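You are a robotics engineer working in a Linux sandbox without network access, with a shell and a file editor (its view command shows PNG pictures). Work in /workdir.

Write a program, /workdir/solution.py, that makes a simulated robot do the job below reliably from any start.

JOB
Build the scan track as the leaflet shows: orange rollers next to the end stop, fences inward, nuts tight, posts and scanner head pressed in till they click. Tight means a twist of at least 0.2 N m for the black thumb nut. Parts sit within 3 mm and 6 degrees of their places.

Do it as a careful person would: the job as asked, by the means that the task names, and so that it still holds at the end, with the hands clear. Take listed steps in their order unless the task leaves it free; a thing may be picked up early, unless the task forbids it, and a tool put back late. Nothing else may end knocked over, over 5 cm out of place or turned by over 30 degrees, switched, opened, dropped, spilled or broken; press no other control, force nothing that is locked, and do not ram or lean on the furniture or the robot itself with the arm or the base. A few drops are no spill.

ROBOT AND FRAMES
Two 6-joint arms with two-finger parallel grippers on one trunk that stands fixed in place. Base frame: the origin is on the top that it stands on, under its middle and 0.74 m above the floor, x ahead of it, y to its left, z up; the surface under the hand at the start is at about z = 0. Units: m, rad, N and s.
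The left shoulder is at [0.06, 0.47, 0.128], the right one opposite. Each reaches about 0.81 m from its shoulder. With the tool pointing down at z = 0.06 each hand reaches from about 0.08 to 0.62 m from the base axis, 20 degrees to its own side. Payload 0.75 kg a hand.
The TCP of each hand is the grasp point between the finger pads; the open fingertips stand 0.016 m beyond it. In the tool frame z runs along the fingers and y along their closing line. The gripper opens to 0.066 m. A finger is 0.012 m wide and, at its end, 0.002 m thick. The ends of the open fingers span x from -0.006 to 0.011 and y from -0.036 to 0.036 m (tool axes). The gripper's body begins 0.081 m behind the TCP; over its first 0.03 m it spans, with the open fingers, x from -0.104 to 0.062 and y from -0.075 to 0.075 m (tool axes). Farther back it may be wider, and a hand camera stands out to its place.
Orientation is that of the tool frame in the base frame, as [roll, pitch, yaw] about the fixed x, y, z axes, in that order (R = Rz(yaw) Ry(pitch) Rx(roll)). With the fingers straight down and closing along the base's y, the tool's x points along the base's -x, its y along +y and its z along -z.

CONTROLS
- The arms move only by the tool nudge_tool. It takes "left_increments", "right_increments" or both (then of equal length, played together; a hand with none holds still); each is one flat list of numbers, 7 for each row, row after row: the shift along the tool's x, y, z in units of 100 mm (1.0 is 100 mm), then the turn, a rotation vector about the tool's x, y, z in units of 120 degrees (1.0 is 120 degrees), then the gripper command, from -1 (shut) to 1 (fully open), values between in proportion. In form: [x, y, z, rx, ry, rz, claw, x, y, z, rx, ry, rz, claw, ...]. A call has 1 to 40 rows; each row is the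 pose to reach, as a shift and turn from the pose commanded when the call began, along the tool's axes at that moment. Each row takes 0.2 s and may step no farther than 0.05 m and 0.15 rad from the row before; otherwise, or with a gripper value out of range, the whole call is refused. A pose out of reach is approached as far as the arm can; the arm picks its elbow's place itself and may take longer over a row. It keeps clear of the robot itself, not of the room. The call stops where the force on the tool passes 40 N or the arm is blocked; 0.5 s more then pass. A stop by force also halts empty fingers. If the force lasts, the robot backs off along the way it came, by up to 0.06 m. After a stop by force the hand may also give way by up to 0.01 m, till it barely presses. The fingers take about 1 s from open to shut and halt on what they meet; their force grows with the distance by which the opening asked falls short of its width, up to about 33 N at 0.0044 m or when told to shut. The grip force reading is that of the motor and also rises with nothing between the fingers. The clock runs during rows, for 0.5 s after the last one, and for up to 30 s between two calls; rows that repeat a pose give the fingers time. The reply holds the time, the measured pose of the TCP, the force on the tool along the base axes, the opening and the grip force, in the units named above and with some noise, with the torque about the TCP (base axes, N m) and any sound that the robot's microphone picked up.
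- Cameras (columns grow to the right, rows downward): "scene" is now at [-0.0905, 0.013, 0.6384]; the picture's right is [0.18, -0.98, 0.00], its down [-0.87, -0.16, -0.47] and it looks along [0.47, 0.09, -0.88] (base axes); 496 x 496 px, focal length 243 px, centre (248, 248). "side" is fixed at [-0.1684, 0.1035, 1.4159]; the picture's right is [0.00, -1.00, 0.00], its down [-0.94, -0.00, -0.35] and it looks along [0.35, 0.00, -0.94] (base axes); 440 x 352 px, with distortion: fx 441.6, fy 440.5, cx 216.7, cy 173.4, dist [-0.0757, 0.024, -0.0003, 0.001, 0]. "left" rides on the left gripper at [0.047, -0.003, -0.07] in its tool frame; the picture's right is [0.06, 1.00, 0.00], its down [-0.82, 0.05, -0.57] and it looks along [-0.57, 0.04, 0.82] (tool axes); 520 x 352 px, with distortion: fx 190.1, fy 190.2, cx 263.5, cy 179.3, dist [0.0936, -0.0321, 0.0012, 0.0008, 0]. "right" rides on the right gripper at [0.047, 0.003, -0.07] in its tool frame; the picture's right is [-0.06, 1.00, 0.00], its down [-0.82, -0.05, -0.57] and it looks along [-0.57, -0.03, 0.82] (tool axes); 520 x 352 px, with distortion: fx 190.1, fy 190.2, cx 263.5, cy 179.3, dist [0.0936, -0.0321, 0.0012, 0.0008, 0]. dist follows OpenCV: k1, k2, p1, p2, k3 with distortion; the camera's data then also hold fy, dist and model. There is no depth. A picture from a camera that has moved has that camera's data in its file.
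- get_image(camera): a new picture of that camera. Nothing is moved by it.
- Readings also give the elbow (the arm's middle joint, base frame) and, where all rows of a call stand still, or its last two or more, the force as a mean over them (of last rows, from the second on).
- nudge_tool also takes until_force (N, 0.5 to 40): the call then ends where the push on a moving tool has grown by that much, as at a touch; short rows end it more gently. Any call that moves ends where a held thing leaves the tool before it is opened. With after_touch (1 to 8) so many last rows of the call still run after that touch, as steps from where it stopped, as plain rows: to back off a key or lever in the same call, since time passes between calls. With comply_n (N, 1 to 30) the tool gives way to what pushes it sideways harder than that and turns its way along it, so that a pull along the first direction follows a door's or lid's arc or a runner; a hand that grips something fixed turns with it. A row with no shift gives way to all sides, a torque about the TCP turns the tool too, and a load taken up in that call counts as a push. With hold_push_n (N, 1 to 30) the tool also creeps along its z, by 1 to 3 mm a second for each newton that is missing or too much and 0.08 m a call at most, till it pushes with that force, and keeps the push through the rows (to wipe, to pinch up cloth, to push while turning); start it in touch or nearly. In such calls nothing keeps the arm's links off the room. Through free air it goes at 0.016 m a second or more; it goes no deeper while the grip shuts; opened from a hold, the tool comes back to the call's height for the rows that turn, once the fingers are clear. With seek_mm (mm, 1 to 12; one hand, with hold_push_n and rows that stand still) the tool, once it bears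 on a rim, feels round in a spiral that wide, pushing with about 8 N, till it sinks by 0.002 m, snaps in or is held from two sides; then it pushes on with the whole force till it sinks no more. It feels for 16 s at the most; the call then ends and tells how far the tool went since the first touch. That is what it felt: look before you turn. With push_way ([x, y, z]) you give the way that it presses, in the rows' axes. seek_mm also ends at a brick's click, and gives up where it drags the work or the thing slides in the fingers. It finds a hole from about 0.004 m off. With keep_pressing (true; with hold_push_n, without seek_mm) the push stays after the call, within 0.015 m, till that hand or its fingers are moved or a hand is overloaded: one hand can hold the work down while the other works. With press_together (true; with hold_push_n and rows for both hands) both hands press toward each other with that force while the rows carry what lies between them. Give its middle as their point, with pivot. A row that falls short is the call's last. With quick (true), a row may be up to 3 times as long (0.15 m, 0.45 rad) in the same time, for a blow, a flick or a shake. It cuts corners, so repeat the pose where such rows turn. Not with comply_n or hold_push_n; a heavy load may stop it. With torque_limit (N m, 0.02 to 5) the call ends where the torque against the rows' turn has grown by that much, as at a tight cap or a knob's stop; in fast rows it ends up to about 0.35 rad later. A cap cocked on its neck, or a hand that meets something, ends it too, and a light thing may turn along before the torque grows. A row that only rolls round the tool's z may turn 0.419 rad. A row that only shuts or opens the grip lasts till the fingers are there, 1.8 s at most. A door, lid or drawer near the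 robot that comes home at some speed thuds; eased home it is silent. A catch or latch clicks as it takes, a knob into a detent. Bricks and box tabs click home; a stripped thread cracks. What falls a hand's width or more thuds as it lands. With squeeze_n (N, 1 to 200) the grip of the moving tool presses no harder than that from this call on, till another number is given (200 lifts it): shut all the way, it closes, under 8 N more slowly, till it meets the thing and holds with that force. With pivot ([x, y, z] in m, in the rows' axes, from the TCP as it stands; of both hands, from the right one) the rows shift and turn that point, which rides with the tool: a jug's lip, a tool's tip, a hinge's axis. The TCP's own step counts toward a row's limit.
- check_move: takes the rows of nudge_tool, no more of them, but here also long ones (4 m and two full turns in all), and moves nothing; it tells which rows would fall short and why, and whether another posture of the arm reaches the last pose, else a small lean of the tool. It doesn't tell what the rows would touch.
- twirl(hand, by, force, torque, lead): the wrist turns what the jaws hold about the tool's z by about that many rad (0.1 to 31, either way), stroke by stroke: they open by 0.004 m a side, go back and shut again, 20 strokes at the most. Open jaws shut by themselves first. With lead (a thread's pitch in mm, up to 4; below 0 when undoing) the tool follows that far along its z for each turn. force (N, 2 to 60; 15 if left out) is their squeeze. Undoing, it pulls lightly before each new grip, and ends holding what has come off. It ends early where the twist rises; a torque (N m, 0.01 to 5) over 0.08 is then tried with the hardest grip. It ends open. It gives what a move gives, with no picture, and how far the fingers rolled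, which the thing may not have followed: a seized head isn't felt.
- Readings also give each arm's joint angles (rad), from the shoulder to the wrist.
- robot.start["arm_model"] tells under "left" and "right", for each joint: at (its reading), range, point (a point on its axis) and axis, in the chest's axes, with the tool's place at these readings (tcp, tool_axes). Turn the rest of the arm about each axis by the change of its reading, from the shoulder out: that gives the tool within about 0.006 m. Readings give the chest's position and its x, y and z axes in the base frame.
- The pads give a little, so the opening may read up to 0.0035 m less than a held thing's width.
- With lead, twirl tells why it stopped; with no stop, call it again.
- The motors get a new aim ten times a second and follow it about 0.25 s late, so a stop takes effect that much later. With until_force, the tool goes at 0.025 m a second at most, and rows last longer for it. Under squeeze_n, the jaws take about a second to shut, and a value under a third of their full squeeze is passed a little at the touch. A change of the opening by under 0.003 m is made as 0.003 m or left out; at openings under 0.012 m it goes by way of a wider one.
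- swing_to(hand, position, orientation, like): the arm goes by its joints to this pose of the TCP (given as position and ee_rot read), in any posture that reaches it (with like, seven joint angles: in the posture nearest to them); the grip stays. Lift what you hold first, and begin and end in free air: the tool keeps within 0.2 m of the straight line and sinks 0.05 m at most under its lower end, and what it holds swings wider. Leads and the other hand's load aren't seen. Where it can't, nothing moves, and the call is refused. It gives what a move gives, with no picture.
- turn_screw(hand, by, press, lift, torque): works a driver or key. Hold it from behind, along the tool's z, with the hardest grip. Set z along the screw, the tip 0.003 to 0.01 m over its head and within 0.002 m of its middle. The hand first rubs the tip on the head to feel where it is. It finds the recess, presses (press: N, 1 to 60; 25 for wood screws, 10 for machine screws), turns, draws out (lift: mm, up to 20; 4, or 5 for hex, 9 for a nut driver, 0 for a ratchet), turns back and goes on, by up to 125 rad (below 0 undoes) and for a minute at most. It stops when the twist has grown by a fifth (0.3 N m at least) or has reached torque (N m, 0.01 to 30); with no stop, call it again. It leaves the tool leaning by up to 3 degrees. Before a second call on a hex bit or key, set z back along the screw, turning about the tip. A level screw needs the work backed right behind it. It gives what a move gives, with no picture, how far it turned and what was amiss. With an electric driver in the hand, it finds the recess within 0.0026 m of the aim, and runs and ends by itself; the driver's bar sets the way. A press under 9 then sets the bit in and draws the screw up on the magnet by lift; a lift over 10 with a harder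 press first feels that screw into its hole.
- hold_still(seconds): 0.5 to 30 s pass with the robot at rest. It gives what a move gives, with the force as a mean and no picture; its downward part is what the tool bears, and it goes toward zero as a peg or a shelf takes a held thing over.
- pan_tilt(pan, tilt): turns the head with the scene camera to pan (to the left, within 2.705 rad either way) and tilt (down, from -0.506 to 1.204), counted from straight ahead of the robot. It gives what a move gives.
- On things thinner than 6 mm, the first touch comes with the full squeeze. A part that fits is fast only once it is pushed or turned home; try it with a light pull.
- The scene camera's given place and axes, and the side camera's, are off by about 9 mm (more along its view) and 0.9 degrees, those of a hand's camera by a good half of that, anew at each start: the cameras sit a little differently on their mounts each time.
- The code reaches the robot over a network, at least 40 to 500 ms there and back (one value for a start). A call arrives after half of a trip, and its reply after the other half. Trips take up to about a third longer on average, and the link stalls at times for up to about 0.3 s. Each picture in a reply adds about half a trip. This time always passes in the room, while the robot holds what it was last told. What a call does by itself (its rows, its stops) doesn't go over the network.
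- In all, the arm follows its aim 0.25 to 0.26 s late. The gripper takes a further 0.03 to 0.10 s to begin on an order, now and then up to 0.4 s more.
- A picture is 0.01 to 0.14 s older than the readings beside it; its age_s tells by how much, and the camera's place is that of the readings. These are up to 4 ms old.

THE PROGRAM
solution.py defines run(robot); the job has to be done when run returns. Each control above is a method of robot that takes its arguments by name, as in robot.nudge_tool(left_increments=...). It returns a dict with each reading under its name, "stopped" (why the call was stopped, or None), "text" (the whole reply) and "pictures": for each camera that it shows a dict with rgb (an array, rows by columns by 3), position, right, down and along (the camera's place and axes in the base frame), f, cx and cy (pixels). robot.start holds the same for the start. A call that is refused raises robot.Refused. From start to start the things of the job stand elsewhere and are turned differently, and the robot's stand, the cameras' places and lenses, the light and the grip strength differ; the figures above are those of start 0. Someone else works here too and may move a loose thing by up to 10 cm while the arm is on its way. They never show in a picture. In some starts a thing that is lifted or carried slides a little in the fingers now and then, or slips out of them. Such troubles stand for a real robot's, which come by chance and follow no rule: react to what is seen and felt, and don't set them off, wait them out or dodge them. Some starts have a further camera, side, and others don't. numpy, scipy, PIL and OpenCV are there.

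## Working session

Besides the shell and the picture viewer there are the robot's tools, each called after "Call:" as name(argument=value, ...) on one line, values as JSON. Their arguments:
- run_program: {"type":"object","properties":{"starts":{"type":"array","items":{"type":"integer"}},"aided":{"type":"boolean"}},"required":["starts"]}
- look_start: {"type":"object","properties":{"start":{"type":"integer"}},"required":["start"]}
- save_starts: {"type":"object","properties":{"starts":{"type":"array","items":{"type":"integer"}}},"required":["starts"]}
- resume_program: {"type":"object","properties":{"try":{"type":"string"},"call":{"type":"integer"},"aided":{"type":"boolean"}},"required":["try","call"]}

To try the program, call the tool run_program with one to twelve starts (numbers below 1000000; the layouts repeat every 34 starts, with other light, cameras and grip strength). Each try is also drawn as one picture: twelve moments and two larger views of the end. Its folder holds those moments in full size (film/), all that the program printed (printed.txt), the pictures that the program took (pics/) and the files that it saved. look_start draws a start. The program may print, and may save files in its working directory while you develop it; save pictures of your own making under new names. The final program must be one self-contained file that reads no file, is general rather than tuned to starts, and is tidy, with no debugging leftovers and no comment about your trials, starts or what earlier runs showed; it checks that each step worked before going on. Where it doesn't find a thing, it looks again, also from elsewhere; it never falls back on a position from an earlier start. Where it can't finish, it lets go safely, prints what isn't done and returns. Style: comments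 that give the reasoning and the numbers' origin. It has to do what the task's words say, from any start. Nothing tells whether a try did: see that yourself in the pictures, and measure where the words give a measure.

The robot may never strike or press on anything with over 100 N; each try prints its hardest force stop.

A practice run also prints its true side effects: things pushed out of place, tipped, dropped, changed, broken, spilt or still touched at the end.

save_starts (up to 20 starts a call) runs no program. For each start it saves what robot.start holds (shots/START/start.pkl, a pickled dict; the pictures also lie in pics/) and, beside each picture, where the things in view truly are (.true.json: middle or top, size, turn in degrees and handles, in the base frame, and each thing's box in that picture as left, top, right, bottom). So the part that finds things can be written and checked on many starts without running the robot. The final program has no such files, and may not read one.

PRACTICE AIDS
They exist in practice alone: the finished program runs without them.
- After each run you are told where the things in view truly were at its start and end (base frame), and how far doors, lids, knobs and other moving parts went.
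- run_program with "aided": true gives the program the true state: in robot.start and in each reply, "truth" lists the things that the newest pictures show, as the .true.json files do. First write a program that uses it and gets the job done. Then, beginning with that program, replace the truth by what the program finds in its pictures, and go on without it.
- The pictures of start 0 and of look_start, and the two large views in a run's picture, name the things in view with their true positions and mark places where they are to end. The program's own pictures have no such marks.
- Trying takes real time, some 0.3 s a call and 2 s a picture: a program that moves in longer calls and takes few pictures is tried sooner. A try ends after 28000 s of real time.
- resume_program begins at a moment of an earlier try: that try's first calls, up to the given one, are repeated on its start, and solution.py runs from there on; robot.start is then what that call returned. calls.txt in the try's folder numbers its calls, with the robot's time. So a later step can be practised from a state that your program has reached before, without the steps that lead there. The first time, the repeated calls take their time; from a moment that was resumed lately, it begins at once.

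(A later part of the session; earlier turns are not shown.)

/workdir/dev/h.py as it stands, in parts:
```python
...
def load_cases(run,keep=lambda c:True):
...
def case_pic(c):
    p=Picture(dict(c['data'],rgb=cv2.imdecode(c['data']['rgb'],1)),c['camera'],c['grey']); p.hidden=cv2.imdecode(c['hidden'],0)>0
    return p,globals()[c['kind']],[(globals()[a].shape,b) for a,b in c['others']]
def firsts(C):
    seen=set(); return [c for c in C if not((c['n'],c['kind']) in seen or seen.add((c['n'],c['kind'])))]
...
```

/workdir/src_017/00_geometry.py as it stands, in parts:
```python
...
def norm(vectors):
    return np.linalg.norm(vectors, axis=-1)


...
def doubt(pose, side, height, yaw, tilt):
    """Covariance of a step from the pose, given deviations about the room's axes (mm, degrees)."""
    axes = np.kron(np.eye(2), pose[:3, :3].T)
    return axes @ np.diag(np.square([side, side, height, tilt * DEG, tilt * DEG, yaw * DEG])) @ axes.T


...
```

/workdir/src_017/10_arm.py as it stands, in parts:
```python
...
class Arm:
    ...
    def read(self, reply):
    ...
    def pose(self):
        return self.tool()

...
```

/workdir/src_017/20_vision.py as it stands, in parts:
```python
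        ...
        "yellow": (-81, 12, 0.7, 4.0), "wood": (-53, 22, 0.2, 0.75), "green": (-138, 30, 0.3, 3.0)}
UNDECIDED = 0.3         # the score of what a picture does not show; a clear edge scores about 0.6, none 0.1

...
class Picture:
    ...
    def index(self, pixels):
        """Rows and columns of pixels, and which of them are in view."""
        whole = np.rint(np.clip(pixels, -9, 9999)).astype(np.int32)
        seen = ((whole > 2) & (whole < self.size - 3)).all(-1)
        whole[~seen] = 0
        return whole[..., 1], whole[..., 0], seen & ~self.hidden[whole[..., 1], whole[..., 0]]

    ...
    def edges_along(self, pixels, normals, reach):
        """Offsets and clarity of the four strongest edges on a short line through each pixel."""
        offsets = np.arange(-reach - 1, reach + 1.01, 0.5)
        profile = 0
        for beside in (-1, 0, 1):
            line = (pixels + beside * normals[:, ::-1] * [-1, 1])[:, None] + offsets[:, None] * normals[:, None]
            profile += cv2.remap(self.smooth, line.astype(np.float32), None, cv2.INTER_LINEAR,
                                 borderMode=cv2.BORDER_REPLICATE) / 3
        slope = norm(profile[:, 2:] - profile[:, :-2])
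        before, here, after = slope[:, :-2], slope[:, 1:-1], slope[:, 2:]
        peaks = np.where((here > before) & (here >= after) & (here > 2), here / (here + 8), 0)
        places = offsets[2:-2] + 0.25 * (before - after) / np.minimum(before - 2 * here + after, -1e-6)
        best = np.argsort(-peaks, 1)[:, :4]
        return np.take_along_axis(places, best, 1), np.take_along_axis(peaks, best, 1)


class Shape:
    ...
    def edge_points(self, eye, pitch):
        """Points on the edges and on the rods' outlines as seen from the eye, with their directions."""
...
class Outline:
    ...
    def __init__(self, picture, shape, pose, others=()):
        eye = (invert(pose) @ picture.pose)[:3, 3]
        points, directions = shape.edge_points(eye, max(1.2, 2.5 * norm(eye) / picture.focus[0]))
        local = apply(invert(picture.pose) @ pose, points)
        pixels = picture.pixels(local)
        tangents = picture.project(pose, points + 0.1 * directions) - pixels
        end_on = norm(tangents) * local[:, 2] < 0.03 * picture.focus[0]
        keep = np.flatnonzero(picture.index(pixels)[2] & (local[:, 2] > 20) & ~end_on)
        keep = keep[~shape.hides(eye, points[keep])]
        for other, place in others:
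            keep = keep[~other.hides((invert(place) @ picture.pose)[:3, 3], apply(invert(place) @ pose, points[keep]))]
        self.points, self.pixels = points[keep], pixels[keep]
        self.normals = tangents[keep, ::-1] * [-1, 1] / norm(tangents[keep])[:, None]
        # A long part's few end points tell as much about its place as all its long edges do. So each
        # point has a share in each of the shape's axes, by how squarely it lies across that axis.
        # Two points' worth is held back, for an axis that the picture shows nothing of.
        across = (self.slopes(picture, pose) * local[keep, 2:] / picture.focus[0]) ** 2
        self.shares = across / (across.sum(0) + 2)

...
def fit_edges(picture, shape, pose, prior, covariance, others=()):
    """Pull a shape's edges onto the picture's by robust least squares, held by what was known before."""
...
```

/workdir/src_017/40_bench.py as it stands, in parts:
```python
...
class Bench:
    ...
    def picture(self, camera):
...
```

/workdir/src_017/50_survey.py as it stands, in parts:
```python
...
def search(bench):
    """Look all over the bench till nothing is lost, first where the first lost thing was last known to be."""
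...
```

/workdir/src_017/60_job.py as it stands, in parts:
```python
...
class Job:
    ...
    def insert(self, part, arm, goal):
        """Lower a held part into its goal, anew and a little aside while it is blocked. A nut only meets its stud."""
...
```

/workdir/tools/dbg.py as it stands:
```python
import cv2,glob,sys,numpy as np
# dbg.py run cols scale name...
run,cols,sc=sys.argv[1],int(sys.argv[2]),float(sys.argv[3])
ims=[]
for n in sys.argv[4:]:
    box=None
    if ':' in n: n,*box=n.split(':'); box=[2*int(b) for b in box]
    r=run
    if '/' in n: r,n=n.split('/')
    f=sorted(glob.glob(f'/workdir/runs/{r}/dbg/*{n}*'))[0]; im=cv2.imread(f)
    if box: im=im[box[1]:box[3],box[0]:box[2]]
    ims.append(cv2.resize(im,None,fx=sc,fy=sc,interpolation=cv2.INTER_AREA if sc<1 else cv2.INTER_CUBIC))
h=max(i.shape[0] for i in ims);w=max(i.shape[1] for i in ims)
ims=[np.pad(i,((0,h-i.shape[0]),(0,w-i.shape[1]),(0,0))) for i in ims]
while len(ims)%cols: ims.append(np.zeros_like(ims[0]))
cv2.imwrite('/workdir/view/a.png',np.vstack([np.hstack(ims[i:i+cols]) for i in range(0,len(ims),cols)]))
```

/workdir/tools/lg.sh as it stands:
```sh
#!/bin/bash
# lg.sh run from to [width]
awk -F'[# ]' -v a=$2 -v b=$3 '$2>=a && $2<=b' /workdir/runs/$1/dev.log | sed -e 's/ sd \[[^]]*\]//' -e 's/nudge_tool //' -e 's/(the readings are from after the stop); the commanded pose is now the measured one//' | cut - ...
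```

```bash
cd /workdir && tools/lg.sh 017_start53 300 425 170 | grep -v "  pick\|TEXT" | head -120
```

```text
#300   down 11.0 [ 0.58 -0.8  15.9 ] [-2.7  4.3 20.8]
#302   fit frame (197.6 223.1 5.3|yaw 13.5 tilt 0.1) moved [0.3 0.2 0.1|-0.1 0.0 -0.1] score 0.37 [0.37 0.6  0.54] col 0.07
#302   fit rail (163.6 293.6 73.3|yaw -166.4 tilt 0.6) moved [0.3 -0.0 0.0|0.1 -0.4 0.1] score 0.59 [0.59 0.6  0.69] col 0.29
#304   over [ 0.62 -0.07 -0.92] [ 0.5  0.5 -0.1]
#305   down 15.0 [ 0.78 -1.61 16.22] [0.2 2.4 9.9]
#307   fit frame (197.5 222.9 5.4|yaw 13.5 tilt 0.1) moved [-0.1 -0.2 0.0|-0.0 -0.0 0.1] score 0.42 [0.42 0.61 0.56] col 0.10
#307   fit rail (165.6 292.0 70.8|yaw -166.2 tilt 0.0) moved [-0.4 -0.1 -0.7|-0.3 -0.2 -0.1] score 0.55 [0.56 0.55 0.65] col 0.27
#311   over [-0.29  0.   -0.4 ] [-0.3  0.3 -2.7]
#312   down 15.0 [-0.49 -0.93 16.  ] [ 1.4 -0.7  4.9]
#313   down 11.0 [-0.27 -1.51 15.45] [-2.4  4.  19. ]
#315   fit frame (197.4 223.0 5.1|yaw 13.5 tilt 0.1) moved [-0.1 0.1 -0.3|-0.0 0.0 -0.1] score 0.39 [0.39 0.64 0.56] col 0.09
#315   fit rail (165.5 293.8 72.7|yaw -166.7 tilt 0.6) moved [0.4 0.1 0.5|0.2 -0.3 0.1] score 0.59 [0.59 0.61 0.68] col 0.29
#317   over [ 0.27 -0.04  1.21] [ 1.4 -0.4 -1.2]
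#318   down 15.0 [ 0.17  0.02 16.35] [ 0.3  3.3 11.4]
#320   fit frame (197.6 222.8 5.0|yaw 13.5 tilt 0.1) moved [0.1 -0.3 -0.1|-0.0 0.0 0.0] score 0.41 [0.41 0.6  0.57] col 0.10
#320   fit rail (163.7 296.1 69.7|yaw -167.0 tilt 0.3) moved [-0.4 -0.1 -0.5|-0.2 -0.1 -0.1] score 0.55 [0.55 0.6  0.64] col 0.26
#323   over [ 0.59 -0.05  0.15] [ 0.2 -3.3 -1.1]
#324   down 15.0 [ 0.31  0.15 15.8 ] [-1.3  0.6  7.4]
#325   down 11.0 [ 0.32 -0.33 15.36] [-2.6  2.9 15.1]
#327   fit frame (197.6 222.8 5.0|yaw 13.6 tilt 0.1) moved [0.0 0.0 0.0|0.0 -0.0 0.1] score 0.43 [0.43 0.59 0.54] col 0.10
#327   fit rail (164.5 291.7 70.8|yaw -166.6 tilt 0.2) moved [-0.1 0.0 0.1|0.0 -0.1 -0.0] score 0.59 [0.59 0.61 0.69] col 0.26
#329   over [0.24 0.11 0.08] [-0.6 -0.9 -0.5]
#330   down 15.0 [-0.89  0.52 15.59] [-1.  -0.9  0.1]
#331   down 11.0 [-0.79  0.24 11.25] [-1.8 -0.7  1.1]
#332   down 7.0 [-0.8  -0.03  7.29] [-1.4 -0.9  0.2]
#333   down 3.0 [-0.92  0.33  4.08] [ 0.5  0.3 -0.1]
#334   down -1.0 [-0.87  0.16  2.11] [0.5 1.1 7.6]
#335   fit frame (197.8 222.9 5.1|yaw 13.6 tilt 0.1) moved [0.2 0.1 0.1|-0.1 0.0 0.0] score 0.42 [0.42 0.6  0.56] col 0.10
#335   fit rail (164.6 293.4 47.2|yaw -166.3 tilt 0.1) moved [-0.4 -0.1 0.3|-0.3 0.1 -0.0] score 0.48 [0.48 0.64 0.57] col 0.26
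#335   misfit 0.8 2.3
#340   fit frame (197.7 222.7 4.9|yaw 13.5 tilt 0.1) moved [-0.1 -0.2 -0.2|0.0 0.0 -0.1] score 0.41 [0.41 0.59 0.55] col 0.09
#340   fit rail (163.2 293.0 48.5|yaw -166.4 tilt 0.1) moved [2.1 -0.4 3.7|-0.0 -0.1 0.1] score 0.52 [0.52 0.69 0.59] col 0.65
#340   misfit 2.2 3.9
#340 RESULT rail [2.1 -0.4 3.7|-0.0 -0.1 0.1]
#340 CHECKPOINT rail real 519 s
#340 PLAN rail left cost 2.1 final True (523.6 242.7 25.4|yaw 90.5 tilt 172.9) (164.7 145.9 70.9|yaw -166.5 tilt 175.0)
#342   fit rail (517.2 206.7 1.6|yaw -89.8 tilt 0.2) moved [1.0 2.2 2.1|-0.1 0.2 0.1] score 0.52 [0.52 0.58 0.57] col 0.93
#344   fit rail (517.4 206.6 1.5|yaw -89.7 tilt 0.3) moved [0.1 0.2 -0.0|0.2 0.1 0.0] score 0.54 [0.56 0.54 0.6 ] col 0.93
#348   closed 6.1 26.1 [0.8 -1.0 0.2|0.1 0.1 -0.0] [-0.96 -0.72  5.86]
#349   lifted 5.3 [-0.2 -0.1 -2.8]
#351   fit frame (197.6 223.2 4.8|yaw 13.5 tilt 0.1) moved [0.0 0.5 -0.1|0.0 -0.0 -0.0] score 0.36 [0.36 0.59 0.43] col 0.15
#351   fit rail (200.4 144.7 80.9|yaw 13.6 tilt 1.0) moved [-0.7 0.6 -0.2|1.0 1.1 -0.1] score 0.34 [0.34 0.55 0.36] col 0.30
#351   fit rail (200.5 144.8 81.1|yaw 13.7 tilt 1.1) moved [-0.5 0.6 -0.0|1.2 1.1 -0.1] score 0.33 [0.33 0.56 0.36] col 0.30
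#353   over [-0.62 -0.25  0.49] [-1.4  0.2 -0.6]
#354   down 15.0 [-0.4  -0.24 15.7 ] [ 0.1 -0.5 -0.1]
#355   down 11.0 [-0.56  0.18 11.36] [-0.1 -0.2 -0.5]
#356   down 7.0 [-0.47  0.31  6.47] [-0.1  0.8 -1.3]
#357   down 3.0 [-0.41 -0.05  3.55] [ 1.5 -0.7  1.4]
#358   down -1.0 [-0.32 -0.52  1.84] [-1.   1.9 11. ]
#359   fit frame (197.6 223.5 4.8|yaw 13.5 tilt 0.1) moved [0.1 0.3 -0.0|0.0 -0.0 -0.0] score 0.32 [0.32 0.59 0.35] col 0.12
#359   fit rail (200.5 145.4 46.5|yaw 13.6 tilt 0.7) moved [0.1 -0.2 -0.1|0.1 0.7 -0.3] score 0.24 [0.29 0.55 0.24] col 0.30
#359   fit rail (158.5 136.2 50.3|yaw 14.0 tilt 2.0) moved [-42.9 0.9 3.7|2.0 -0.1 0.1] score 0.42 [0.42 0.48 0.5 ] col 0.36
#359   misfit 43.4 5.5
#361   fit frame (197.2 223.4 5.6|yaw 13.4 tilt 0.1) moved [-0.4 -0.0 0.9|0.0 0.0 -0.1] score 0.36 [0.36 0.53 0.5 ] col 0.10
#361   fit rail (159.1 137.6 70.4|yaw 14.2 tilt 4.7) moved [-0.1 0.1 0.2|1.8 0.1 0.2] score 0.39 [0.39 0.5  0.45] col 0.37
#361   fit rail (153.1 136.8 74.1|yaw 13.9 tilt 6.3) moved [-6.1 1.0 3.8|3.3 0.7 -0.2] score 0.38 [0.38 0.54 0.45] col 0.38
#363   over [-0.22 -0.92  0.99] [ 2.2 -2.3 -1.2]
#364   down 15.0 [-0.01 -0.8  18.98] [-1.3  3.1 12.4]
#366   fit frame (196.8 223.5 5.4|yaw 13.7 tilt 0.1) moved [-0.4 0.2 -0.2|-0.0 -0.0 0.3] score 0.33 [0.33 0.65 0.59] col 0.18
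#366   fit rail (199.2 146.5 71.9|yaw 13.2 tilt 2.1) moved [-0.8 1.0 3.1|1.8 1.2 -0.1] score 0.37 [0.37 0.55 0.39] col 0.37
#366   fit rail (184.7 141.8 68.7|yaw 13.6 tilt 3.3) moved [-16.1 -0.3 -0.1|-2.3 -2.3 0.2] score 0.41 [0.41 0.49 0.48] col 0.37
#370   over [ 1.44 -1.39  3.53] [ 2.   2.  11.9]
#371   down 15.0 [ 1.46 -1.5  22.43] [-0.7  7.5 23. ]
#373   fit frame (196.6 223.4 5.5|yaw 13.7 tilt 0.1) moved [-0.2 -0.1 0.1|0.0 -0.0 0.0] score 0.31 [0.31 0.52 0.52] col 0.15
#373   fit rail (179.6 144.1 71.2|yaw 13.0 tilt 1.0) moved [-19.8 0.8 3.3|0.8 -0.5 -0.7] score 0.42 [0.42 0.62 0.54] col 0.36
#377   over [-1.62  0.19  0.82] [-3.7  2.6 13.8]
#378   down 15.0 [-0.43 -0.58 19.5 ] [-5.5  5.1 21.9]
#380   fit frame (196.6 223.3 5.7|yaw 13.8 tilt 0.1) moved [-0.0 -0.0 0.2|0.0 -0.0 0.1] score 0.48 [0.49 0.5  0.48] col 0.20
#380   fit rail (203.5 147.7 64.8|yaw 14.4 tilt 4.2) moved [1.1 -0.5 -2.0|-0.5 -3.4 0.7] score 0.26 [0.26 0.6  0.34] col 0.38
#380   fit rail (203.3 147.7 64.8|yaw 14.4 tilt 4.2) moved [0.9 -0.6 -2.0|-0.5 -3.4 0.7] score 0.27 [0.27 0.61 0.35] col 0.38
#384   over [-0.32 -0.73 -0.87] [ 3.1 -3.3  0.5]
#385   down 15.0 [-0.23 -1.09 18.25] [-3.   2.4 10.9]
#387   fit frame (196.7 223.6 5.6|yaw 13.8 tilt 0.1) moved [0.2 0.2 -0.1|0.0 0.0 -0.0] score 0.48 [0.48 0.54 0.57] col 0.14
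#387   fit rail (198.4 147.9 71.0|yaw 14.0 tilt 1.8) moved [-1.0 0.3 -0.2|0.3 -1.7 0.1] score 0.31 [0.31 0.57 0.44] col 0.39
#387   fit rail (192.6 146.5 70.8|yaw 14.0 tilt 3.1) moved [-7.0 0.3 -0.4|0.3 -3.0 0.1] score 0.31 [0.31 0.58 0.52] col 0.43
#391   over [-1.38  2.04 -0.  ] [-1.3  4.6  2.3]
#392   down 15.0 [-0.69  0.37 19.21] [-1.5  4.4 15.8]
#394   fit frame (196.7 223.4 5.6|yaw 13.8 tilt 0.1) moved [-0.1 -0.1 -0.0|0.0 -0.0 0.0] score 0.51 [0.52 0.52 0.51] col 0.13
#394   fit rail (198.0 146.6 66.4|yaw 14.6 tilt 2.8) moved [-0.6 -0.9 -3.0|-0.7 -2.9 0.5] score 0.27 [0.27 0.54 0.42] col 0.42
#394   fit rail (191.9 144.9 65.8|yaw 14.6 tilt 4.2) moved [-7.0 -1.0 -3.5|-0.9 -4.3 0.5] score 0.32 [0.32 0.54 0.52] col 0.43
#396   over [-0.14  0.15 -0.35] [ 0.6 -1.6  2.7]
#397   down 15.0 [-0.18 -0.29 18.22] [ 0.8  2.4 14.6]
#399   fit frame (196.6 223.6 5.6|yaw 13.9 tilt 0.1) moved [-0.0 0.2 0.1|0.0 -0.0 0.0] score 0.46 [0.46 0.54 0.53] col 0.16
#399   fit rail (197.7 148.1 67.0|yaw 13.5 tilt 2.7) moved [-0.5 0.6 -0.0|0.5 -2.1 -0.1] score 0.33 [0.33 0.54 0.51] col 0.43
#399   fit rail (199.7 146.8 61.7|yaw 14.2 tilt 6.3) moved [1.2 -1.1 -5.3|-2.8 -5.4 0.5] score 0.31 [0.31 0.56 0.52] col 0.43
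#403   over [0.2  0.72 0.43] [ 1.3 -3.3  8.9]
#404   down 15.0 [ 0.24  0.58 19.27] [ 1.5  4.2 16.1]
#406   fit frame (196.5 223.4 5.7|yaw 13.9 tilt 0.1) moved [-0.2 -0.1 0.1|0.0 -0.0 0.0] score 0.45 [0.45 0.54 0.54] col 0.16
#406   fit rail (197.3 149.0 70.0|yaw 13.7 tilt 2.1) moved [-0.2 0.4 1.1|0.4 -1.3 0.1] score 0.27 [0.27 0.5  0.44] col 0.43
#406   fit rail (190.8 146.3 66.0|yaw 14.2 tilt 4.2) moved [-7.2 -0.8 -2.9|-2.0 -3.8 0.6] score 0.32 [0.32 0.58 0.52] col 0.44
#410   over [0.4  0.4  2.16] [ 0.5  4.9 13.8]
#411   down 15.0 [ 0.43 -0.68 21.07] [-0.6  9.9 21.7]
#413   fit frame (196.7 223.5 5.5|yaw 13.9 tilt 0.1) moved [0.2 0.1 -0.2|0.0 0.0 -0.0] score 0.44 [0.44 0.52 0.51] col 0.13
#413   fit rail (177.1 143.1 67.7|yaw 14.0 tilt 1.9) moved [-24.2 -0.4 -0.6|-1.1 -1.8 0.5] score 0.30 [0.3  0.52 0.52] col 0.42
#413   fit rail (221.0 152.9 65.4|yaw 14.7 tilt 4.0) moved [20.8 -1.1 -2.8|-0.8 -4.1 1.2] score 0.29 [0.29 0.51 0.52] col 0.46
#417   over [-4.61 -3.38  4.65] [-8.3  1.3 23.4]
#418   down 15.0 [-3.35 -2.73 22.53] [-10.7   2.1  36.2]
#419 TROUBLE the rail does not go into its place
```

```bash
cd /workdir && tools/lg.sh 017_start1 360 420 170 | head -40; python3 tools/dbg.py 017_start53 2 0.7 0351_rail_0 0359_rail_0 0359_rail_1 0340_rail_0
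```

```text
#363 RESULT nut [-0.0 0.0 8.4|0.0 0.0 -0.0]
#363 PLAN nut left cost 0.0 final False (102.4 321.7 79.0|yaw -129.6 tilt 179.9) None
#365   fit frame (223.1 224.4 5.1|yaw -9.4 tilt 0.1) moved [0.3 0.1 -0.1|-0.0 -0.0 0.1] score 0.45 [0.64 0.55 0.45] col 0.09
#365   fit nut (102.4 322.0 57.6|yaw -9.5 tilt 0.1) moved [-0.1 0.5 -1.2|0.0 -0.1 -0.0] score 0.58 [0.67 0.62 0.58] col 0.72
#367   fit frame (223.0 224.5 5.0|yaw -9.5 tilt 0.1) moved [-0.1 0.1 -0.1|-0.0 0.0 -0.1] score 0.42 [0.63 0.46 0.42] col 0.11
#367   fit nut (102.5 321.9 57.3|yaw -9.5 tilt 0.1) moved [-0.1 0.2 -0.5|0.0 -0.0 -0.0] score 0.60 [0.67 0.61 0.6 ] col 0.64
#368   pick 24 [-0.19  0.65 -0.36] [-0.4 -0.3  1.8]
#369   pick 10 [-0.17 -0.27  0.7 ] [-1.5 -0.7  1.7]
#370   pick 0 [ 0.48 -0.3   0.41] [-1.3 -0.8  1.3]
#376   regrip [-0.21  0.91  0.02] 23.9 [ 1.03 -1.99 -0.01]
#377   stroke 4.9 True 0.09 23.2 [ 2.8 -3.2  1.2]
#382   regrip [ 0.76  0.29 -0.  ] 24.8 [-0.19  2.83 -0.35]
#383   stroke 5.2 True 0.12 24.8 [-0.6  2.6 -0.4]
#388   regrip [-0.53 -0.22 -0.26] 24.2 [ 2.05 -0.43  1.15]
#389   stroke 5.5 True 0.08 24.2 [ 2.7 -2.5  1.1]
#394   regrip [ 0.09  0.01 -1.45] 23.2 [ 0.61  0.02 -0.65]
#395   stroke 5.8 True 0.11 23.2 [ 1.4 -1.1 -1.4]
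#400   regrip [-0.3  -1.   -0.12] 24.8 [ 0.02 -2.75  0.4 ]
#401   stroke 6.1 True 0.08 24.8 [-1.6 -1.   4.4]
#406   regrip [-0.01  0.11 -0.46] 23.9 [ 2.57 -1.73 -0.39]
#407   stroke 6.4 True 0.07 23.9 [ 2.  -3.3  0.8]
#412   regrip [ 0.93 -0.44  1.18] 23.6 [-2.91  0.35 -0.8 ]
#413   stroke 6.7 True 0.06 23.2 [-3.3  1.8  0.1]
#418   regrip [ 0.49 -0.9   0.9 ] 24.8 [ 0.7  -0.53  2.51]
#419   stroke 7.0 True 0.07 24.8 [ 1.  -1.   3.1]
```

View /workdir/view/a.png

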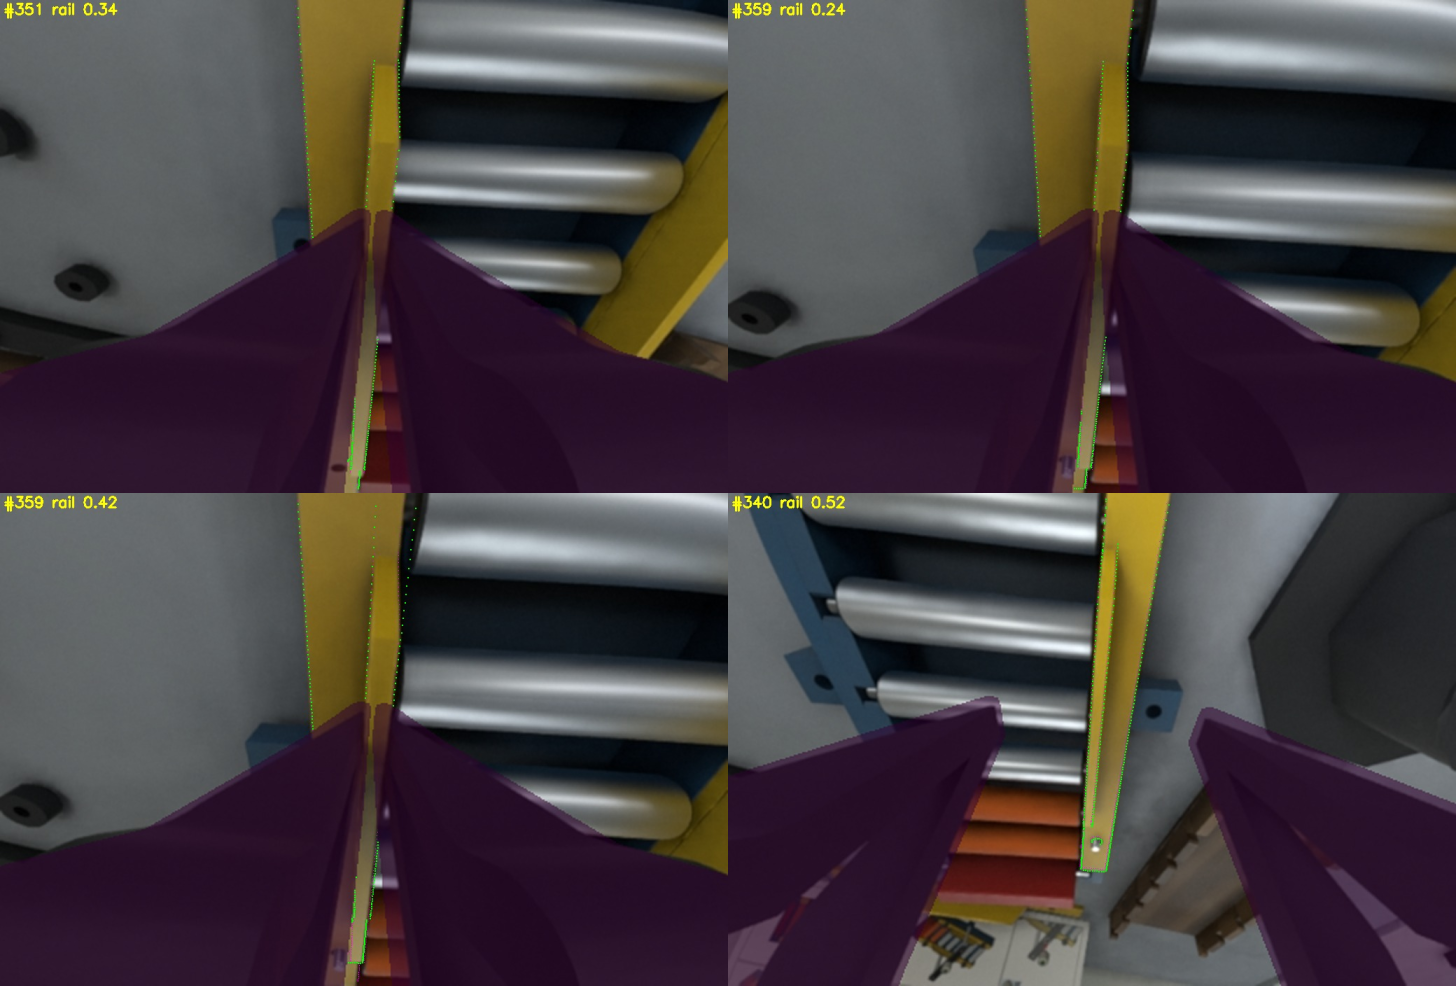

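```bash
cd /workdir && cat > dev/t_held.py <<'E'
import sys,re,glob
# first in-hand fit after each lift: how far did the part move from the prior; and number of lowerings
for f in sorted(glob.glob('/workdir/runs/01[5-9]_*/dev.log')+glob.glob('/workdir/runs/02*/dev.log')):
    if len(sys.argv)>1 and not any(a in f for a in sys.argv[1:]): continue
    L=open(f).read().splitlines(); out=[]
    i=0
    while i<len(L):
        if '  lifted' in L[i]:
            j=i+1; fits=[]; overs=0; n0=None
            while j<len(L) and not re.search('PLAN|CHECKPOINT|TROUBLE',L[j]):
                m=re.match(r'#(\d+)   fit (.*?) \(.*moved (\[.*?\]) sd.*score (\S+)',L[j])
                if m and m[2] not in('frame','stand') and not overs and not (m[2]=='beam' and 'head' in ''.join(L[j:j+3])):
                    fits.append((m[1],m[2],m[3],m[4]))
                overs+='  over' in L[j]; j+=1
            if fits:
                b=max(fits,key=lambda x:float(x[3])); v=[float(x) for x in re.findall(r'-?[\d.]+',b[2])]
                if overs>1 or max(map(abs,v[:3]))>3 or max(map(abs,v[3:]))>3.5: out.append('   #%s %s %s %s tries %d %s'%(*b,overs,L[j][:60] if j<len(L) and 'TROUBLE' in L[j] else ''))
            i=j
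        else: i+=1
    print(f.split('/')[-2]); print('\n'.join(out))
E
python3 dev/t_held.py
```

```text
015_start0
   #225 end stop [-0.9 -3.5 5.3|-1.4 -0.4 -0.5] 0.33 tries 1 
   #748 beam [-0.7 1.4 -0.8|0.3 -0.7 -0.2] 0.36 tries 6 
   #818 scanner head [-3.9 1.0 0.1|-0.0 0.1 0.1] 0.41 tries 10 #894 TROUBLE the scanner head does not go into its seat
015_start2
   #132 steel roller [-0.8 0.5 0.4|0.1 4.3 -0.2] 0.49 tries 1 
   #206 orange roller [-0.4 0.6 1.4|0.1 -0.0 -0.1] 0.40 tries 2 
   #276 rail [2.4 -0.5 3.1|0.3 -0.2 0.5] 0.40 tries 1 
015_start5
   #207 orange roller [-0.2 -0.1 -1.6|-0.0 4.2 -0.1] 0.36 tries 1 
015_start8
   #695 post [18.3 0.3 6.8|-0.3 -2.3 -0.0] 0.19 tries 0 #695 TROUBLE the post is not seen in the fingers
016_start8

017_start1
   #134 steel roller [-0.2 0.4 -1.3|0.1 4.6 -0.4] 0.61 tries 1 
   #257 end stop [0.2 0.8 0.3|0.0 -0.9 -0.1] 0.57 tries 2 
   #1391 post [4.1 -0.4 0.9|-0.6 -4.9 -0.1] 0.51 tries 1 
017_start10
   #174 orange roller [-0.5 0.2 0.2|0.0 -0.2 -0.1] 0.61 tries 2 
   #267 rail [-0.8 0.0 3.4|0.1 -0.7 -0.4] 0.59 tries 1 
   #708 post [-2.2 -1.1 1.0|-1.0 0.5 -0.1] 0.36 tries 3 
017_start26
   #232 end stop [-0.9 1.6 3.7|2.4 0.5 -0.0] 0.29 tries 1 
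   #338 nut [-0.1 0.2 3.2|-0.1 -0.9 -0.0] 0.40 tries 1 
   #516 nut [-0.5 0.6 1.9|0.2 -0.5 -0.0] 0.48 tries 2 
   #777 beam [0.1 0.5 0.9|-0.4 0.0 0.3] 0.54 tries 6 
017_start3
   #633 nut [3.8 0.3 -0.1|0.1 -0.4 0.0] 0.58 tries 1 
   #709 post [-1.0 -1.0 0.6|-1.0 -0.1 -0.0] 0.53 tries 2 
   #767 post [0.5 -0.7 2.2|-0.8 -0.8 -0.1] 0.47 tries 2 
017_start31
   #152 steel roller [0.1 0.3 0.6|0.0 4.5 0.3] 0.49 tries 1 
   #232 end stop [0.4 -0.1 2.0|-0.5 0.1 -0.2] 0.57 tries 3 
   #279 rail [-0.2 0.4 3.2|0.0 -0.1 0.3] 0.47 tries 2 
   #628 nut [1.7 0.6 2.2|0.1 -0.8 -0.0] 0.58 tries 2 
   #716 post [-1.3 -0.2 0.2|-0.6 0.4 -0.0] 0.43 tries 2 
   #777 post [-7.5 -1.8 -6.2|-1.7 3.4 -0.0] 0.25 tries 2 #794 TROUBLE the frame is not where it was
017_start50
   #884 beam [-1.5 0.4 -9.1|-0.8 0.3 0.0] 0.50 tries 1 
017_start53
   #131 steel roller [2.4 0.2 -0.8|0.0 4.6 -0.2] 0.40 tries 1 
   #290 rail [2.2 0.2 0.9|-0.7 -0.4 -0.3] 0.55 tries 7 
   #351 rail [-0.7 0.6 -0.2|1.0 1.1 -0.1] 0.34 tries 10 #419 TROUBLE the rail does not go into its place
017_start9
   #107 steel roller [-0.4 0.4 3.9|0.0 3.4 0.6] 0.50 tries 1 
   #228 end stop [-0.4 2.0 -1.2|1.5 -0.2 0.1] 0.51 tries 2 
   #270 rail [0.5 0.8 4.0|0.1 -0.4 0.4] 0.49 tries 1 
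   #296 rail [-1.5 0.9 0.8|-0.2 -0.3 -0.5] 0.63 tries 2 
   #451 nut [0.7 0.3 2.9|0.1 0.2 -0.0] 0.48 tries 2 
   #739 post [3.7 0.5 0.9|-0.4 -1.7 -0.0] 0.43 tries 1 
   #782 post [-0.5 1.1 0.3|0.0 0.1 0.0] 0.48 tries 2 
```

```bash
cd /workdir
cat dev/t_cases.py; tools/lg.sh 017_start26 770 830 170 | grep -v "  pick\|TEXT" | head -70; tools/lg.sh 017_start53 280 300 170
```

```text
from h import *
import collections
S=collections.defaultdict(list)
for run in sys.argv[1:]:
    for c in firsts(load_cases(run)): S[c['kind'],c['by']].append(np.r_[c['support'],np.abs(step_between(c['prior'],c['pose']))*[1,1,1,57,57,57]])
for k,v in sorted(S.items()):
    v=np.array(v); print('%-6s %-9s n%3d'%(*k,len(v)),'p5',np.percentile(v[:,:3],5,axis=0),'med',np.median(v[:,:3],0),'moved med',np.median(v[:,3:],0).round(1),'max',v[:,3:].max(0).round(1))
#770   fit beam (399.8 -359.5 1.8|yaw -93.3 tilt 0.3) moved [-0.3 -0.0 0.7|-0.0 -0.2 0.0] score 0.42 [0.66 0.42 0.57] col 0.60
#774   closed 31.6 24.3 [0.1 -0.6 1.3|-0.2 -0.0 0.1] [1.22 2.13 3.47]
#775   lifted 31.6 [-0.5 -1.1 -3.3]
#777   fit frame (334.8 49.6 4.3|yaw -82.4 tilt 0.3) moved [1.9 1.0 0.3|0.0 -0.0 -0.4] score 0.35 [0.35 0.49 0.42] col 0.10
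#777   fit beam (330.4 64.4 180.7|yaw -172.1 tilt 0.9) moved [0.1 0.5 0.9|-0.4 0.0 0.3] score 0.54 [0.63 0.63 0.54] col 0.44
#779   over [ 0.15  0.24 -1.43] [2.8 9.4 2.5]
#780   down 16.0 [ 0.08  0.17 18.6 ] [3.3 9.3 3.5]
#781   down 12.0 [ 0.23  0.25 18.54] [1.9 7.1 5. ]
#782   down 8.0 [ 0.3   0.1  18.65] [1.5 7.3 7.5]
#784   fit frame (333.4 49.3 4.8|yaw -82.0 tilt 0.2) moved [0.1 -1.4 0.5|0.0 -0.0 0.4] score 0.24 [0.24 0.43 0.35] col 0.08
#784   fit beam (331.7 63.6 173.1|yaw -172.9 tilt 1.2) moved [0.0 -0.0 -0.0|-0.3 -0.2 -0.0] score 0.54 [0.63 0.63 0.54] col 0.43
#788   over [-0.61  0.02 -1.65] [2.2 9.6 0.3]
#789   down 16.0 [-0.27 -0.67 18.36] [-0.1 -3.2  0. ]
#790   down 12.0 [-0.7  -1.25 17.73] [-2.  -4.6  5.9]
#791   down 8.0 [-1.01 -1.09 16.96] [1.  4.3 7. ]
#793   fit frame (332.9 49.3 4.9|yaw -82.1 tilt 0.2) moved [0.0 -1.9 0.5|0.0 -0.0 0.4] score 0.27 [0.27 0.47 0.38] col 0.10
#793   fit beam (329.2 62.7 172.2|yaw -172.5 tilt 0.7) moved [0.0 -0.0 0.0|-0.1 0.2 0.0] score 0.55 [0.62 0.64 0.55] col 0.45
#795   over [ 0.8  -0.35 -0.22] [ 1.1  6.8 -0.3]
#796   down 16.0 [ 0.6  -0.34 18.49] [1.9 6.3 1.9]
#797   down 12.0 [ 0.51 -0.25 18.5 ] [2.3 3.4 0.1]
#798   down 8.0 [ 0.62 -0.   18.49] [1.5 2.9 3. ]
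#800   fit frame (333.4 49.3 4.9|yaw -82.1 tilt 0.2) moved [0.1 -1.4 0.5|0.0 -0.0 0.4] score 0.32 [0.32 0.44 0.41] col 0.09
#800   fit beam (333.4 64.7 173.1|yaw -173.2 tilt 1.1) moved [-0.0 0.0 0.0|-0.0 -0.0 -0.0] score 0.56 [0.62 0.64 0.56] col 0.42
#802   over [ 0.71  0.6  -1.9 ] [ 3.3 10.5  1.8]
#803   down 16.0 [ 0.62 -0.1  18.22] [2.6 9.5 2.1]
#804   down 12.0 [ 0.55 -0.13 17.95] [2.7 8.  3.7]
#805   down 8.0 [ 0.94 -0.14 18.02] [-1.   3.9 11.3]
#807   fit frame (332.9 49.3 5.2|yaw -82.0 tilt 0.2) moved [-0.1 -0.5 0.3|0.0 0.0 0.1] score 0.44 [0.44 0.44 0.5 ] col 0.09
#807   fit beam (333.4 63.7 172.6|yaw -172.5 tilt 0.9) moved [0.0 0.0 -0.0|-0.1 -0.2 -0.1] score 0.55 [0.63 0.64 0.55] col 0.46
#811   over [ 0.09 -0.42 -1.5 ] [2.1 7.5 0.8]
#812   down 16.0 [ 0.03 -0.65 16.94] [2.5 9.2 2.6]
#813   down 12.0 [ 0.29 -0.72 11.02] [-0.5 -2.1  3.4]
#814   down 8.0 [ 0.46 -0.73 11.06] [ 0.9  4.9 10.6]
#816   fit frame (332.7 49.1 5.5|yaw -81.9 tilt 0.2) moved [0.2 -0.2 0.3|0.0 -0.0 0.0] score 0.45 [0.45 0.46 0.51] col 0.11
#816   fit beam (329.6 63.8 171.4|yaw -172.5 tilt 3.5) moved [0.4 0.1 -0.8|0.0 -3.5 -0.3] score 0.45 [0.6  0.68 0.45] col 0.35
#818   over [-0.55  0.75 -0.12] [ 1.8  6.3 -0.7]
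#819   down 16.0 [ 0.01 -0.78 15.89] [3.3 7.8 0.7]
#820   down 12.0 [ 0.09 -0.71 11.88] [1.4 6.7 0.4]
#821   down 8.0 [ 0.01 -0.8   5.89] [2.9 7.7 0.6]
#822   down 4.0 [ 0.17 -0.82  2.98] [-0.1  3.3  2.7]
#823   down 0.0 [ 0.29 -0.67  1.25] [1.5 4.9 7.3]
#824   fit frame (332.4 49.6 5.5|yaw -82.0 tilt 0.2) moved [-0.5 -0.2 0.1|0.0 0.0 -0.0] score 0.55 [0.61 0.55 0.59] col 0.09
#824   fit beam (329.4 62.3 148.0|yaw -171.8 tilt 0.7) moved [-0.1 -0.0 0.1|-0.1 0.5 0.1] score 0.54 [0.65 0.7  0.54] col 0.35
#824   misfit 2.9 2.6
#829   fit frame (333.3 49.8 5.3|yaw -82.1 tilt 0.2) moved [-0.1 0.8 -0.2|-0.0 0.0 -0.2] score 0.48 [0.48 0.49 0.52] col 0.07
#829   fit beam (329.2 62.3 147.6|yaw 8.2 tilt 0.2) moved [-2.8 -2.2 0.8|0.0 -0.4 0.4] score 0.60 [0.6  0.62 0.62] col 0.60
#829   misfit 4.0 1.5
#829 RESULT beam [-2.8 -2.2 0.8|0.0 -0.4 0.4]
#829 CHECKPOINT scanner head real 1796 s
#829 PLAN scanner head right cost 3.9 final True (468.6 -278.8 38.8|yaw -89.8 tilt 155.2) (331.0 62.9 181.3|yaw -112.2 tilt 155.2)
#282   fit rail (464.3 208.8 2.3|yaw -90.9 tilt 0.1) moved [0.6 -0.2 0.3|-0.1 -0.0 0.0] score 0.52 [0.52 0.66 0.58] col 0.90
#284   pick 24 [-0.14 -0.91  0.13] [-0.4  0.8  0.3]
#285   pick 10 [0.55 0.64 0.61] [ 0.  -1.   1.4]
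#286   pick 0 [0.54 0.91 1.2 ] [ 0.7 -0.6  1.2]
#287   closed 5.3 26.2 [-1.6 0.5 0.9|-0.3 -0.1 -0.2] [-0.94  0.5   2.04]
#288   lifted 5.3 [-0.8  0.1 -3.5]
#290   fit frame (197.4 222.6 5.0|yaw 13.6 tilt 0.2) moved [-0.4 -0.3 0.2|0.0 -0.0 0.1] score 0.39 [0.39 0.62 0.56] col 0.11
#290   fit rail (165.5 293.0 82.6|yaw -166.4 tilt 0.6) moved [2.2 0.2 0.9|-0.7 -0.4 -0.3] score 0.55 [0.55 0.63 0.63] col 0.29
#292   over [-0.9  -0.34  0.04] [0.8 0.4 0.8]
#293   down 15.0 [ 0.25 -1.06 16.15] [-2.3  1.1  4.4]
#294   down 11.0 [-0.16 -1.38 15.8 ] [-2.1  0.7 12. ]
#296   fit frame (197.4 222.9 5.2|yaw 13.6 tilt 0.1) moved [0.0 0.3 0.3|-0.1 -0.0 -0.0] score 0.41 [0.41 0.63 0.56] col 0.08
#296   fit rail (163.7 292.8 72.9|yaw -166.3 tilt 0.6) moved [0.4 0.0 0.1|-0.3 -0.0 -0.2] score 0.56 [0.56 0.59 0.65] col 0.27
#298   over [ 0.61  0.27 -0.94] [-0.9  0.3 -0.2]
#299   down 15.0 [ 0.4  -0.27 16.2 ] [2.3 1.5 8.6]
#300   down 11.0 [ 0.58 -0.8  15.9 ] [-2.7  4.3 20.8]
```

```bash
cd /workdir && cat > dev/t_gamma.py <<'E'
import sys; sys.path.insert(0,'dev')
from h import *
import h,collections
runs=[r.split('/')[-1] for r in sorted(glob.glob('runs/017_*'))]
S=collections.defaultdict(lambda:collections.defaultdict(list))
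for run in runs:
    for c in firsts(load_cases(run,lambda c:c['by']=='see_lying' and c['support'].min()>0.33)):
        p,k,oth=case_pic(c)
        z0={'RAIL':(0,45),'BEAM':(0,146.5),'NUT':(0,),'STOP':(0,7),'STEEL':(38,),'ORANGE':(38,),'FRAME':(5,),'STAND':(0,),'POST':(19.5,),'HEAD':(19.5,)}[c['kind']]
        z=min(z0,key=lambda z:abs(z-c['pose'][2,3]))
        if abs(z-c['pose'][2,3])>5: continue
        for g in (0.5,1.0,2.2):
            lin=(p.rgb.astype(np.float32)/255)**g*255
            p.smooth=cv2.GaussianBlur(lin*(0.5/g)*(0.35**(0.5-g)),(0,0),0.7)
            f=fit_edges(p,k.shape,c['pose'],c['pose'],doubt(c['pose'],10,10,3,0.3),oth)
            S[c['kind'],z][g].append((f.pose[2,3]-z,f.support.mean()))
for k,v in sorted(S.items()):
    print(k,len(v[0.5]),*['| g%.1f dz %.1f sd %.1f sup %.2f'%(g,np.median(np.array(a)[:,0]),np.std(np.array(a)[:,0]),np.median(np.array(a)[:,1])) for g,a in v.items()])
E
time python3 dev/t_gamma.py
```

```text
('BEAM', 0) 16 | g0.5 dz 1.2 sd 0.3 sup 0.62 | g1.0 dz 1.3 sd 0.3 sup 0.59 | g2.2 dz 1.6 sd 0.2 sup 0.43
('BEAM', 146.5) 22 | g0.5 dz 1.6 sd 0.7 sup 0.54 | g1.0 dz 1.6 sd 0.7 sup 0.52 | g2.2 dz 2.5 sd 0.8 sup 0.41
('FRAME', 5) 168 | g0.5 dz 0.1 sd 0.9 sup 0.53 | g1.0 dz 0.2 sd 1.0 sup 0.49 | g2.2 dz 0.3 sd 0.9 sup 0.39
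('HEAD', 19.5) 12 | g0.5 dz 1.7 sd 1.1 sup 0.46 | g1.0 dz 1.5 sd 1.1 sup 0.43 | g2.2 dz 1.4 sd 1.0 sup 0.40
('NUT', 0) 98 | g0.5 dz -0.1 sd 0.6 sup 0.58 | g1.0 dz 0.4 sd 0.5 sup 0.53 | g2.2 dz 1.5 sd 0.5 sup 0.36
('ORANGE', 38) 16 | g0.5 dz 0.7 sd 0.7 sup 0.62 | g1.0 dz 0.1 sd 0.6 sup 0.59 | g2.2 dz -1.2 sd 0.4 sup 0.52
('POST', 19.5) 23 | g0.5 dz 1.9 sd 0.7 sup 0.46 | g1.0 dz 1.9 sd 0.7 sup 0.43 | g2.2 dz 1.9 sd 0.7 sup 0.37
('RAIL', 0) 34 | g0.5 dz 0.9 sd 0.7 sup 0.63 | g1.0 dz 0.8 sd 0.7 sup 0.64 | g2.2 dz 0.2 sd 0.9 sup 0.60
('RAIL', 45) 15 | g0.5 dz 2.8 sd 1.1 sup 0.65 | g1.0 dz 2.0 sd 0.8 sup 0.65 | g2.2 dz 0.3 sd 0.8 sup 0.64
('STAND', 0) 40 | g0.5 dz 1.1 sd 0.6 sup 0.54 | g1.0 dz 1.3 sd 0.5 sup 0.50 | g2.2 dz 1.6 sd 0.5 sup 0.38
('STEEL', 38) 40 | g0.5 dz -0.5 sd 0.5 sup 0.59 | g1.0 dz -0.9 sd 0.5 sup 0.54 | g2.2 dz -1.2 sd 0.5 sup 0.39
('STOP', 0) 19 | g0.5 dz -0.1 sd 0.6 sup 0.57 | g1.0 dz 0.1 sd 0.6 sup 0.52 | g2.2 dz 0.4 sd 0.7 sup 0.40
('STOP', 7) 8 | g0.5 dz 1.2 sd 0.6 sup 0.52 | g1.0 dz 0.7 sd 0.6 sup 0.54 | g2.2 dz -2.5 sd 2.3 sup 0.39
real	0m50.009s
user	0m49.625s
sys	0m0.508s
```

```bash
cd /workdir && python3 - <<'E'
import re
p='src/20_vision.py'; s=open(p).read()
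s=s.replace("""        slope = norm(profile[:, 2:] - profile[:, :-2])
        before, here, after = slope[:, :-2], slope[:, 1:-1], slope[:, 2:]
        peaks = np.where((here > before) & (here >= after) & (here > 2), here / (here + 8), 0)
        places = offsets[2:-2] + 0.25 * (before - after) / np.minimum(before - 2 * here + after, -1e-6)
""","""        rise = profile[:, 2:] - profile[:, :-2]
        slope = norm(rise)
        before, here, after = slope[:, :-2], slope[:, 1:-1], slope[:, 2:]
        peaks = np.where((here > before) & (here >= after) & (here > 2), here / (here + 8), 0)
        places = offsets[2:-2] + 0.25 * (before - after) / np.minimum(before - 2 * here + after, -1e-6)
        # Blur spreads light, not its root, so the steepest place lies a little to the dark side of the edge.
        places += BLUR * (rise[:, 1:-1] ** 3 / (profile[:, 2:-2] + 20)).sum(2) / (here ** 2 + 1)
""")
s=s.replace("UNDECIDED = 0.3 ","BLUR = 0.0\nUNDECIDED = 0.3 ")
s=s.replace("""        end_on = norm(tangents) * local[:, 2] < 0.03 * picture.focus[0]
        keep = np.flatnonzero(picture.index(pixels)[2] & (local[:, 2] > 20) & ~end_on)
""","""        end_on = norm(tangents) * local[:, 2] < 0.03 * picture.focus[0]
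        # Where perspective crowds the points to under 2 px apart, they are thinned out.
        spaced = np.diff(np.floor(np.cumsum(np.minimum(norm(tangents) * 5 * pitch, 1))), prepend=0) > 0
        keep = np.flatnonzero(picture.index(pixels)[2] & (local[:, 2] > 20) & ~end_on & spaced)
""")
s=s.replace("""        points, directions = shape.edge_points(eye, max(1.2, 2.5 * norm(eye) / picture.focus[0]))
""","""        pitch = max(1.2, 2.5 * norm(eye) / picture.focus[0])
        points, directions = shape.edge_points(eye, pitch)
""")
open(p,'w').write(s)
E
cat > dev/t_gamma.py <<'E'
import sys; sys.path.insert(0,'dev')
from h import *
import h,collections
runs=[r.split('/')[-1] for r in sorted(glob.glob('runs/017_*'))]
S=collections.defaultdict(lambda:collections.defaultdict(list))
for run in runs:
    for c in firsts(load_cases(run,lambda c:c['by']=='see_lying' and c['support'].min()>0.33)):
        p,k,oth=case_pic(c)
        z0={'RAIL':(0,45),'BEAM':(0,146.5),'NUT':(0,),'STOP':(0,7),'STEEL':(38,),'ORANGE':(38,),'FRAME':(5,),'STAND':(0,),'POST':(19.5,),'HEAD':(19.5,)}[c['kind']]
        z=min(z0,key=lambda z:abs(z-c['pose'][2,3]))
        if abs(z-c['pose'][2,3])>5: continue
        for g in (0,1,2,3):
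            h.BLUR=g
            f=fit_edges(p,k.shape,c['pose'],c['pose'],doubt(c['pose'],10,10,3,0.3),oth)
            S[c['kind'],z][g].append((f.pose[2,3]-z,f.support.mean()))
for k,v in sorted(S.items()):
    print('%-18s %3d'%(k,len(v[0])),*['| %.1f: dz %4.1f sd %.1f sup %.3f'%(g,np.median(np.array(a)[:,0]),np.std(np.array(a)[:,0]),np.median(np.array(a)[:,1])) for g,a in v.items()])
E
time python3 dev/t_gamma.py
```

```text
('BEAM', 0)         16 | 0.0: dz  1.2 sd 0.3 sup 0.625 | 1.0: dz  1.4 sd 0.3 sup 0.621 | 2.0: dz  1.8 sd 0.5 sup 0.559 | 3.0: dz  2.4 sd 0.9 sup 0.480
('BEAM', 146.5)     22 | 0.0: dz  1.6 sd 0.7 sup 0.547 | 1.0: dz  2.1 sd 0.8 sup 0.544 | 2.0: dz  2.7 sd 1.2 sup 0.519 | 3.0: dz  3.2 sd 2.1 sup 0.489
('FRAME', 5)       168 | 0.0: dz  0.1 sd 1.0 sup 0.526 | 1.0: dz  0.2 sd 0.9 sup 0.524 | 2.0: dz  0.4 sd 0.8 sup 0.506 | 3.0: dz  0.6 sd 1.0 sup 0.482
('HEAD', 19.5)      12 | 0.0: dz  1.7 sd 1.1 sup 0.459 | 1.0: dz  1.4 sd 1.0 sup 0.455 | 2.0: dz  1.1 sd 0.9 sup 0.447 | 3.0: dz  1.0 sd 0.9 sup 0.427
('NUT', 0)          98 | 0.0: dz -0.1 sd 0.6 sup 0.581 | 1.0: dz  0.9 sd 0.6 sup 0.581 | 2.0: dz  1.9 sd 0.6 sup 0.568 | 3.0: dz  2.7 sd 0.8 sup 0.547
('ORANGE', 38)      16 | 0.0: dz  0.7 sd 0.7 sup 0.621 | 1.0: dz -0.2 sd 0.8 sup 0.656 | 2.0: dz -0.7 sd 0.8 sup 0.639 | 3.0: dz -1.2 sd 1.0 sup 0.627
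('POST', 19.5)      23 | 0.0: dz  1.9 sd 0.7 sup 0.460 | 1.0: dz  1.9 sd 0.7 sup 0.456 | 2.0: dz  1.9 sd 0.8 sup 0.452 | 3.0: dz  1.8 sd 0.8 sup 0.441
('RAIL', 0)         34 | 0.0: dz  0.9 sd 0.7 sup 0.627 | 1.0: dz  0.5 sd 0.7 sup 0.634 | 2.0: dz -0.1 sd 0.7 sup 0.564 | 3.0: dz -0.7 sd 0.9 sup 0.500
('RAIL', 45)        15 | 0.0: dz  2.8 sd 1.1 sup 0.658 | 1.0: dz  0.6 sd 1.1 sup 0.649 | 2.0: dz -1.4 sd 1.3 sup 0.632 | 3.0: dz -3.2 sd 2.4 sup 0.581
('STAND', 0)        40 | 0.0: dz  1.1 sd 0.6 sup 0.542 | 1.0: dz  1.4 sd 0.5 sup 0.565 | 2.0: dz  1.6 sd 0.5 sup 0.570 | 3.0: dz  1.9 sd 0.6 sup 0.538
('STEEL', 38)       40 | 0.0: dz -0.5 sd 0.5 sup 0.584 | 1.0: dz -1.0 sd 0.6 sup 0.593 | 2.0: dz -1.5 sd 0.6 sup 0.581 | 3.0: dz -2.0 sd 0.7 sup 0.557
('STOP', 0)         19 | 0.0: dz -0.1 sd 0.6 sup 0.567 | 1.0: dz  0.3 sd 0.6 sup 0.584 | 2.0: dz  0.5 sd 0.7 sup 0.574 | 3.0: dz  0.7 sd 0.8 sup 0.552
('STOP', 7)          8 | 0.0: dz  1.2 sd 0.7 sup 0.524 | 1.0: dz  0.7 sd 0.7 sup 0.559 | 2.0: dz  0.5 sd 1.4 sup 0.530 | 3.0: dz  0.4 sd 2.5 sup 0.488
real	1m7.466s
user	1m7.448s
sys	0m0.160s
```

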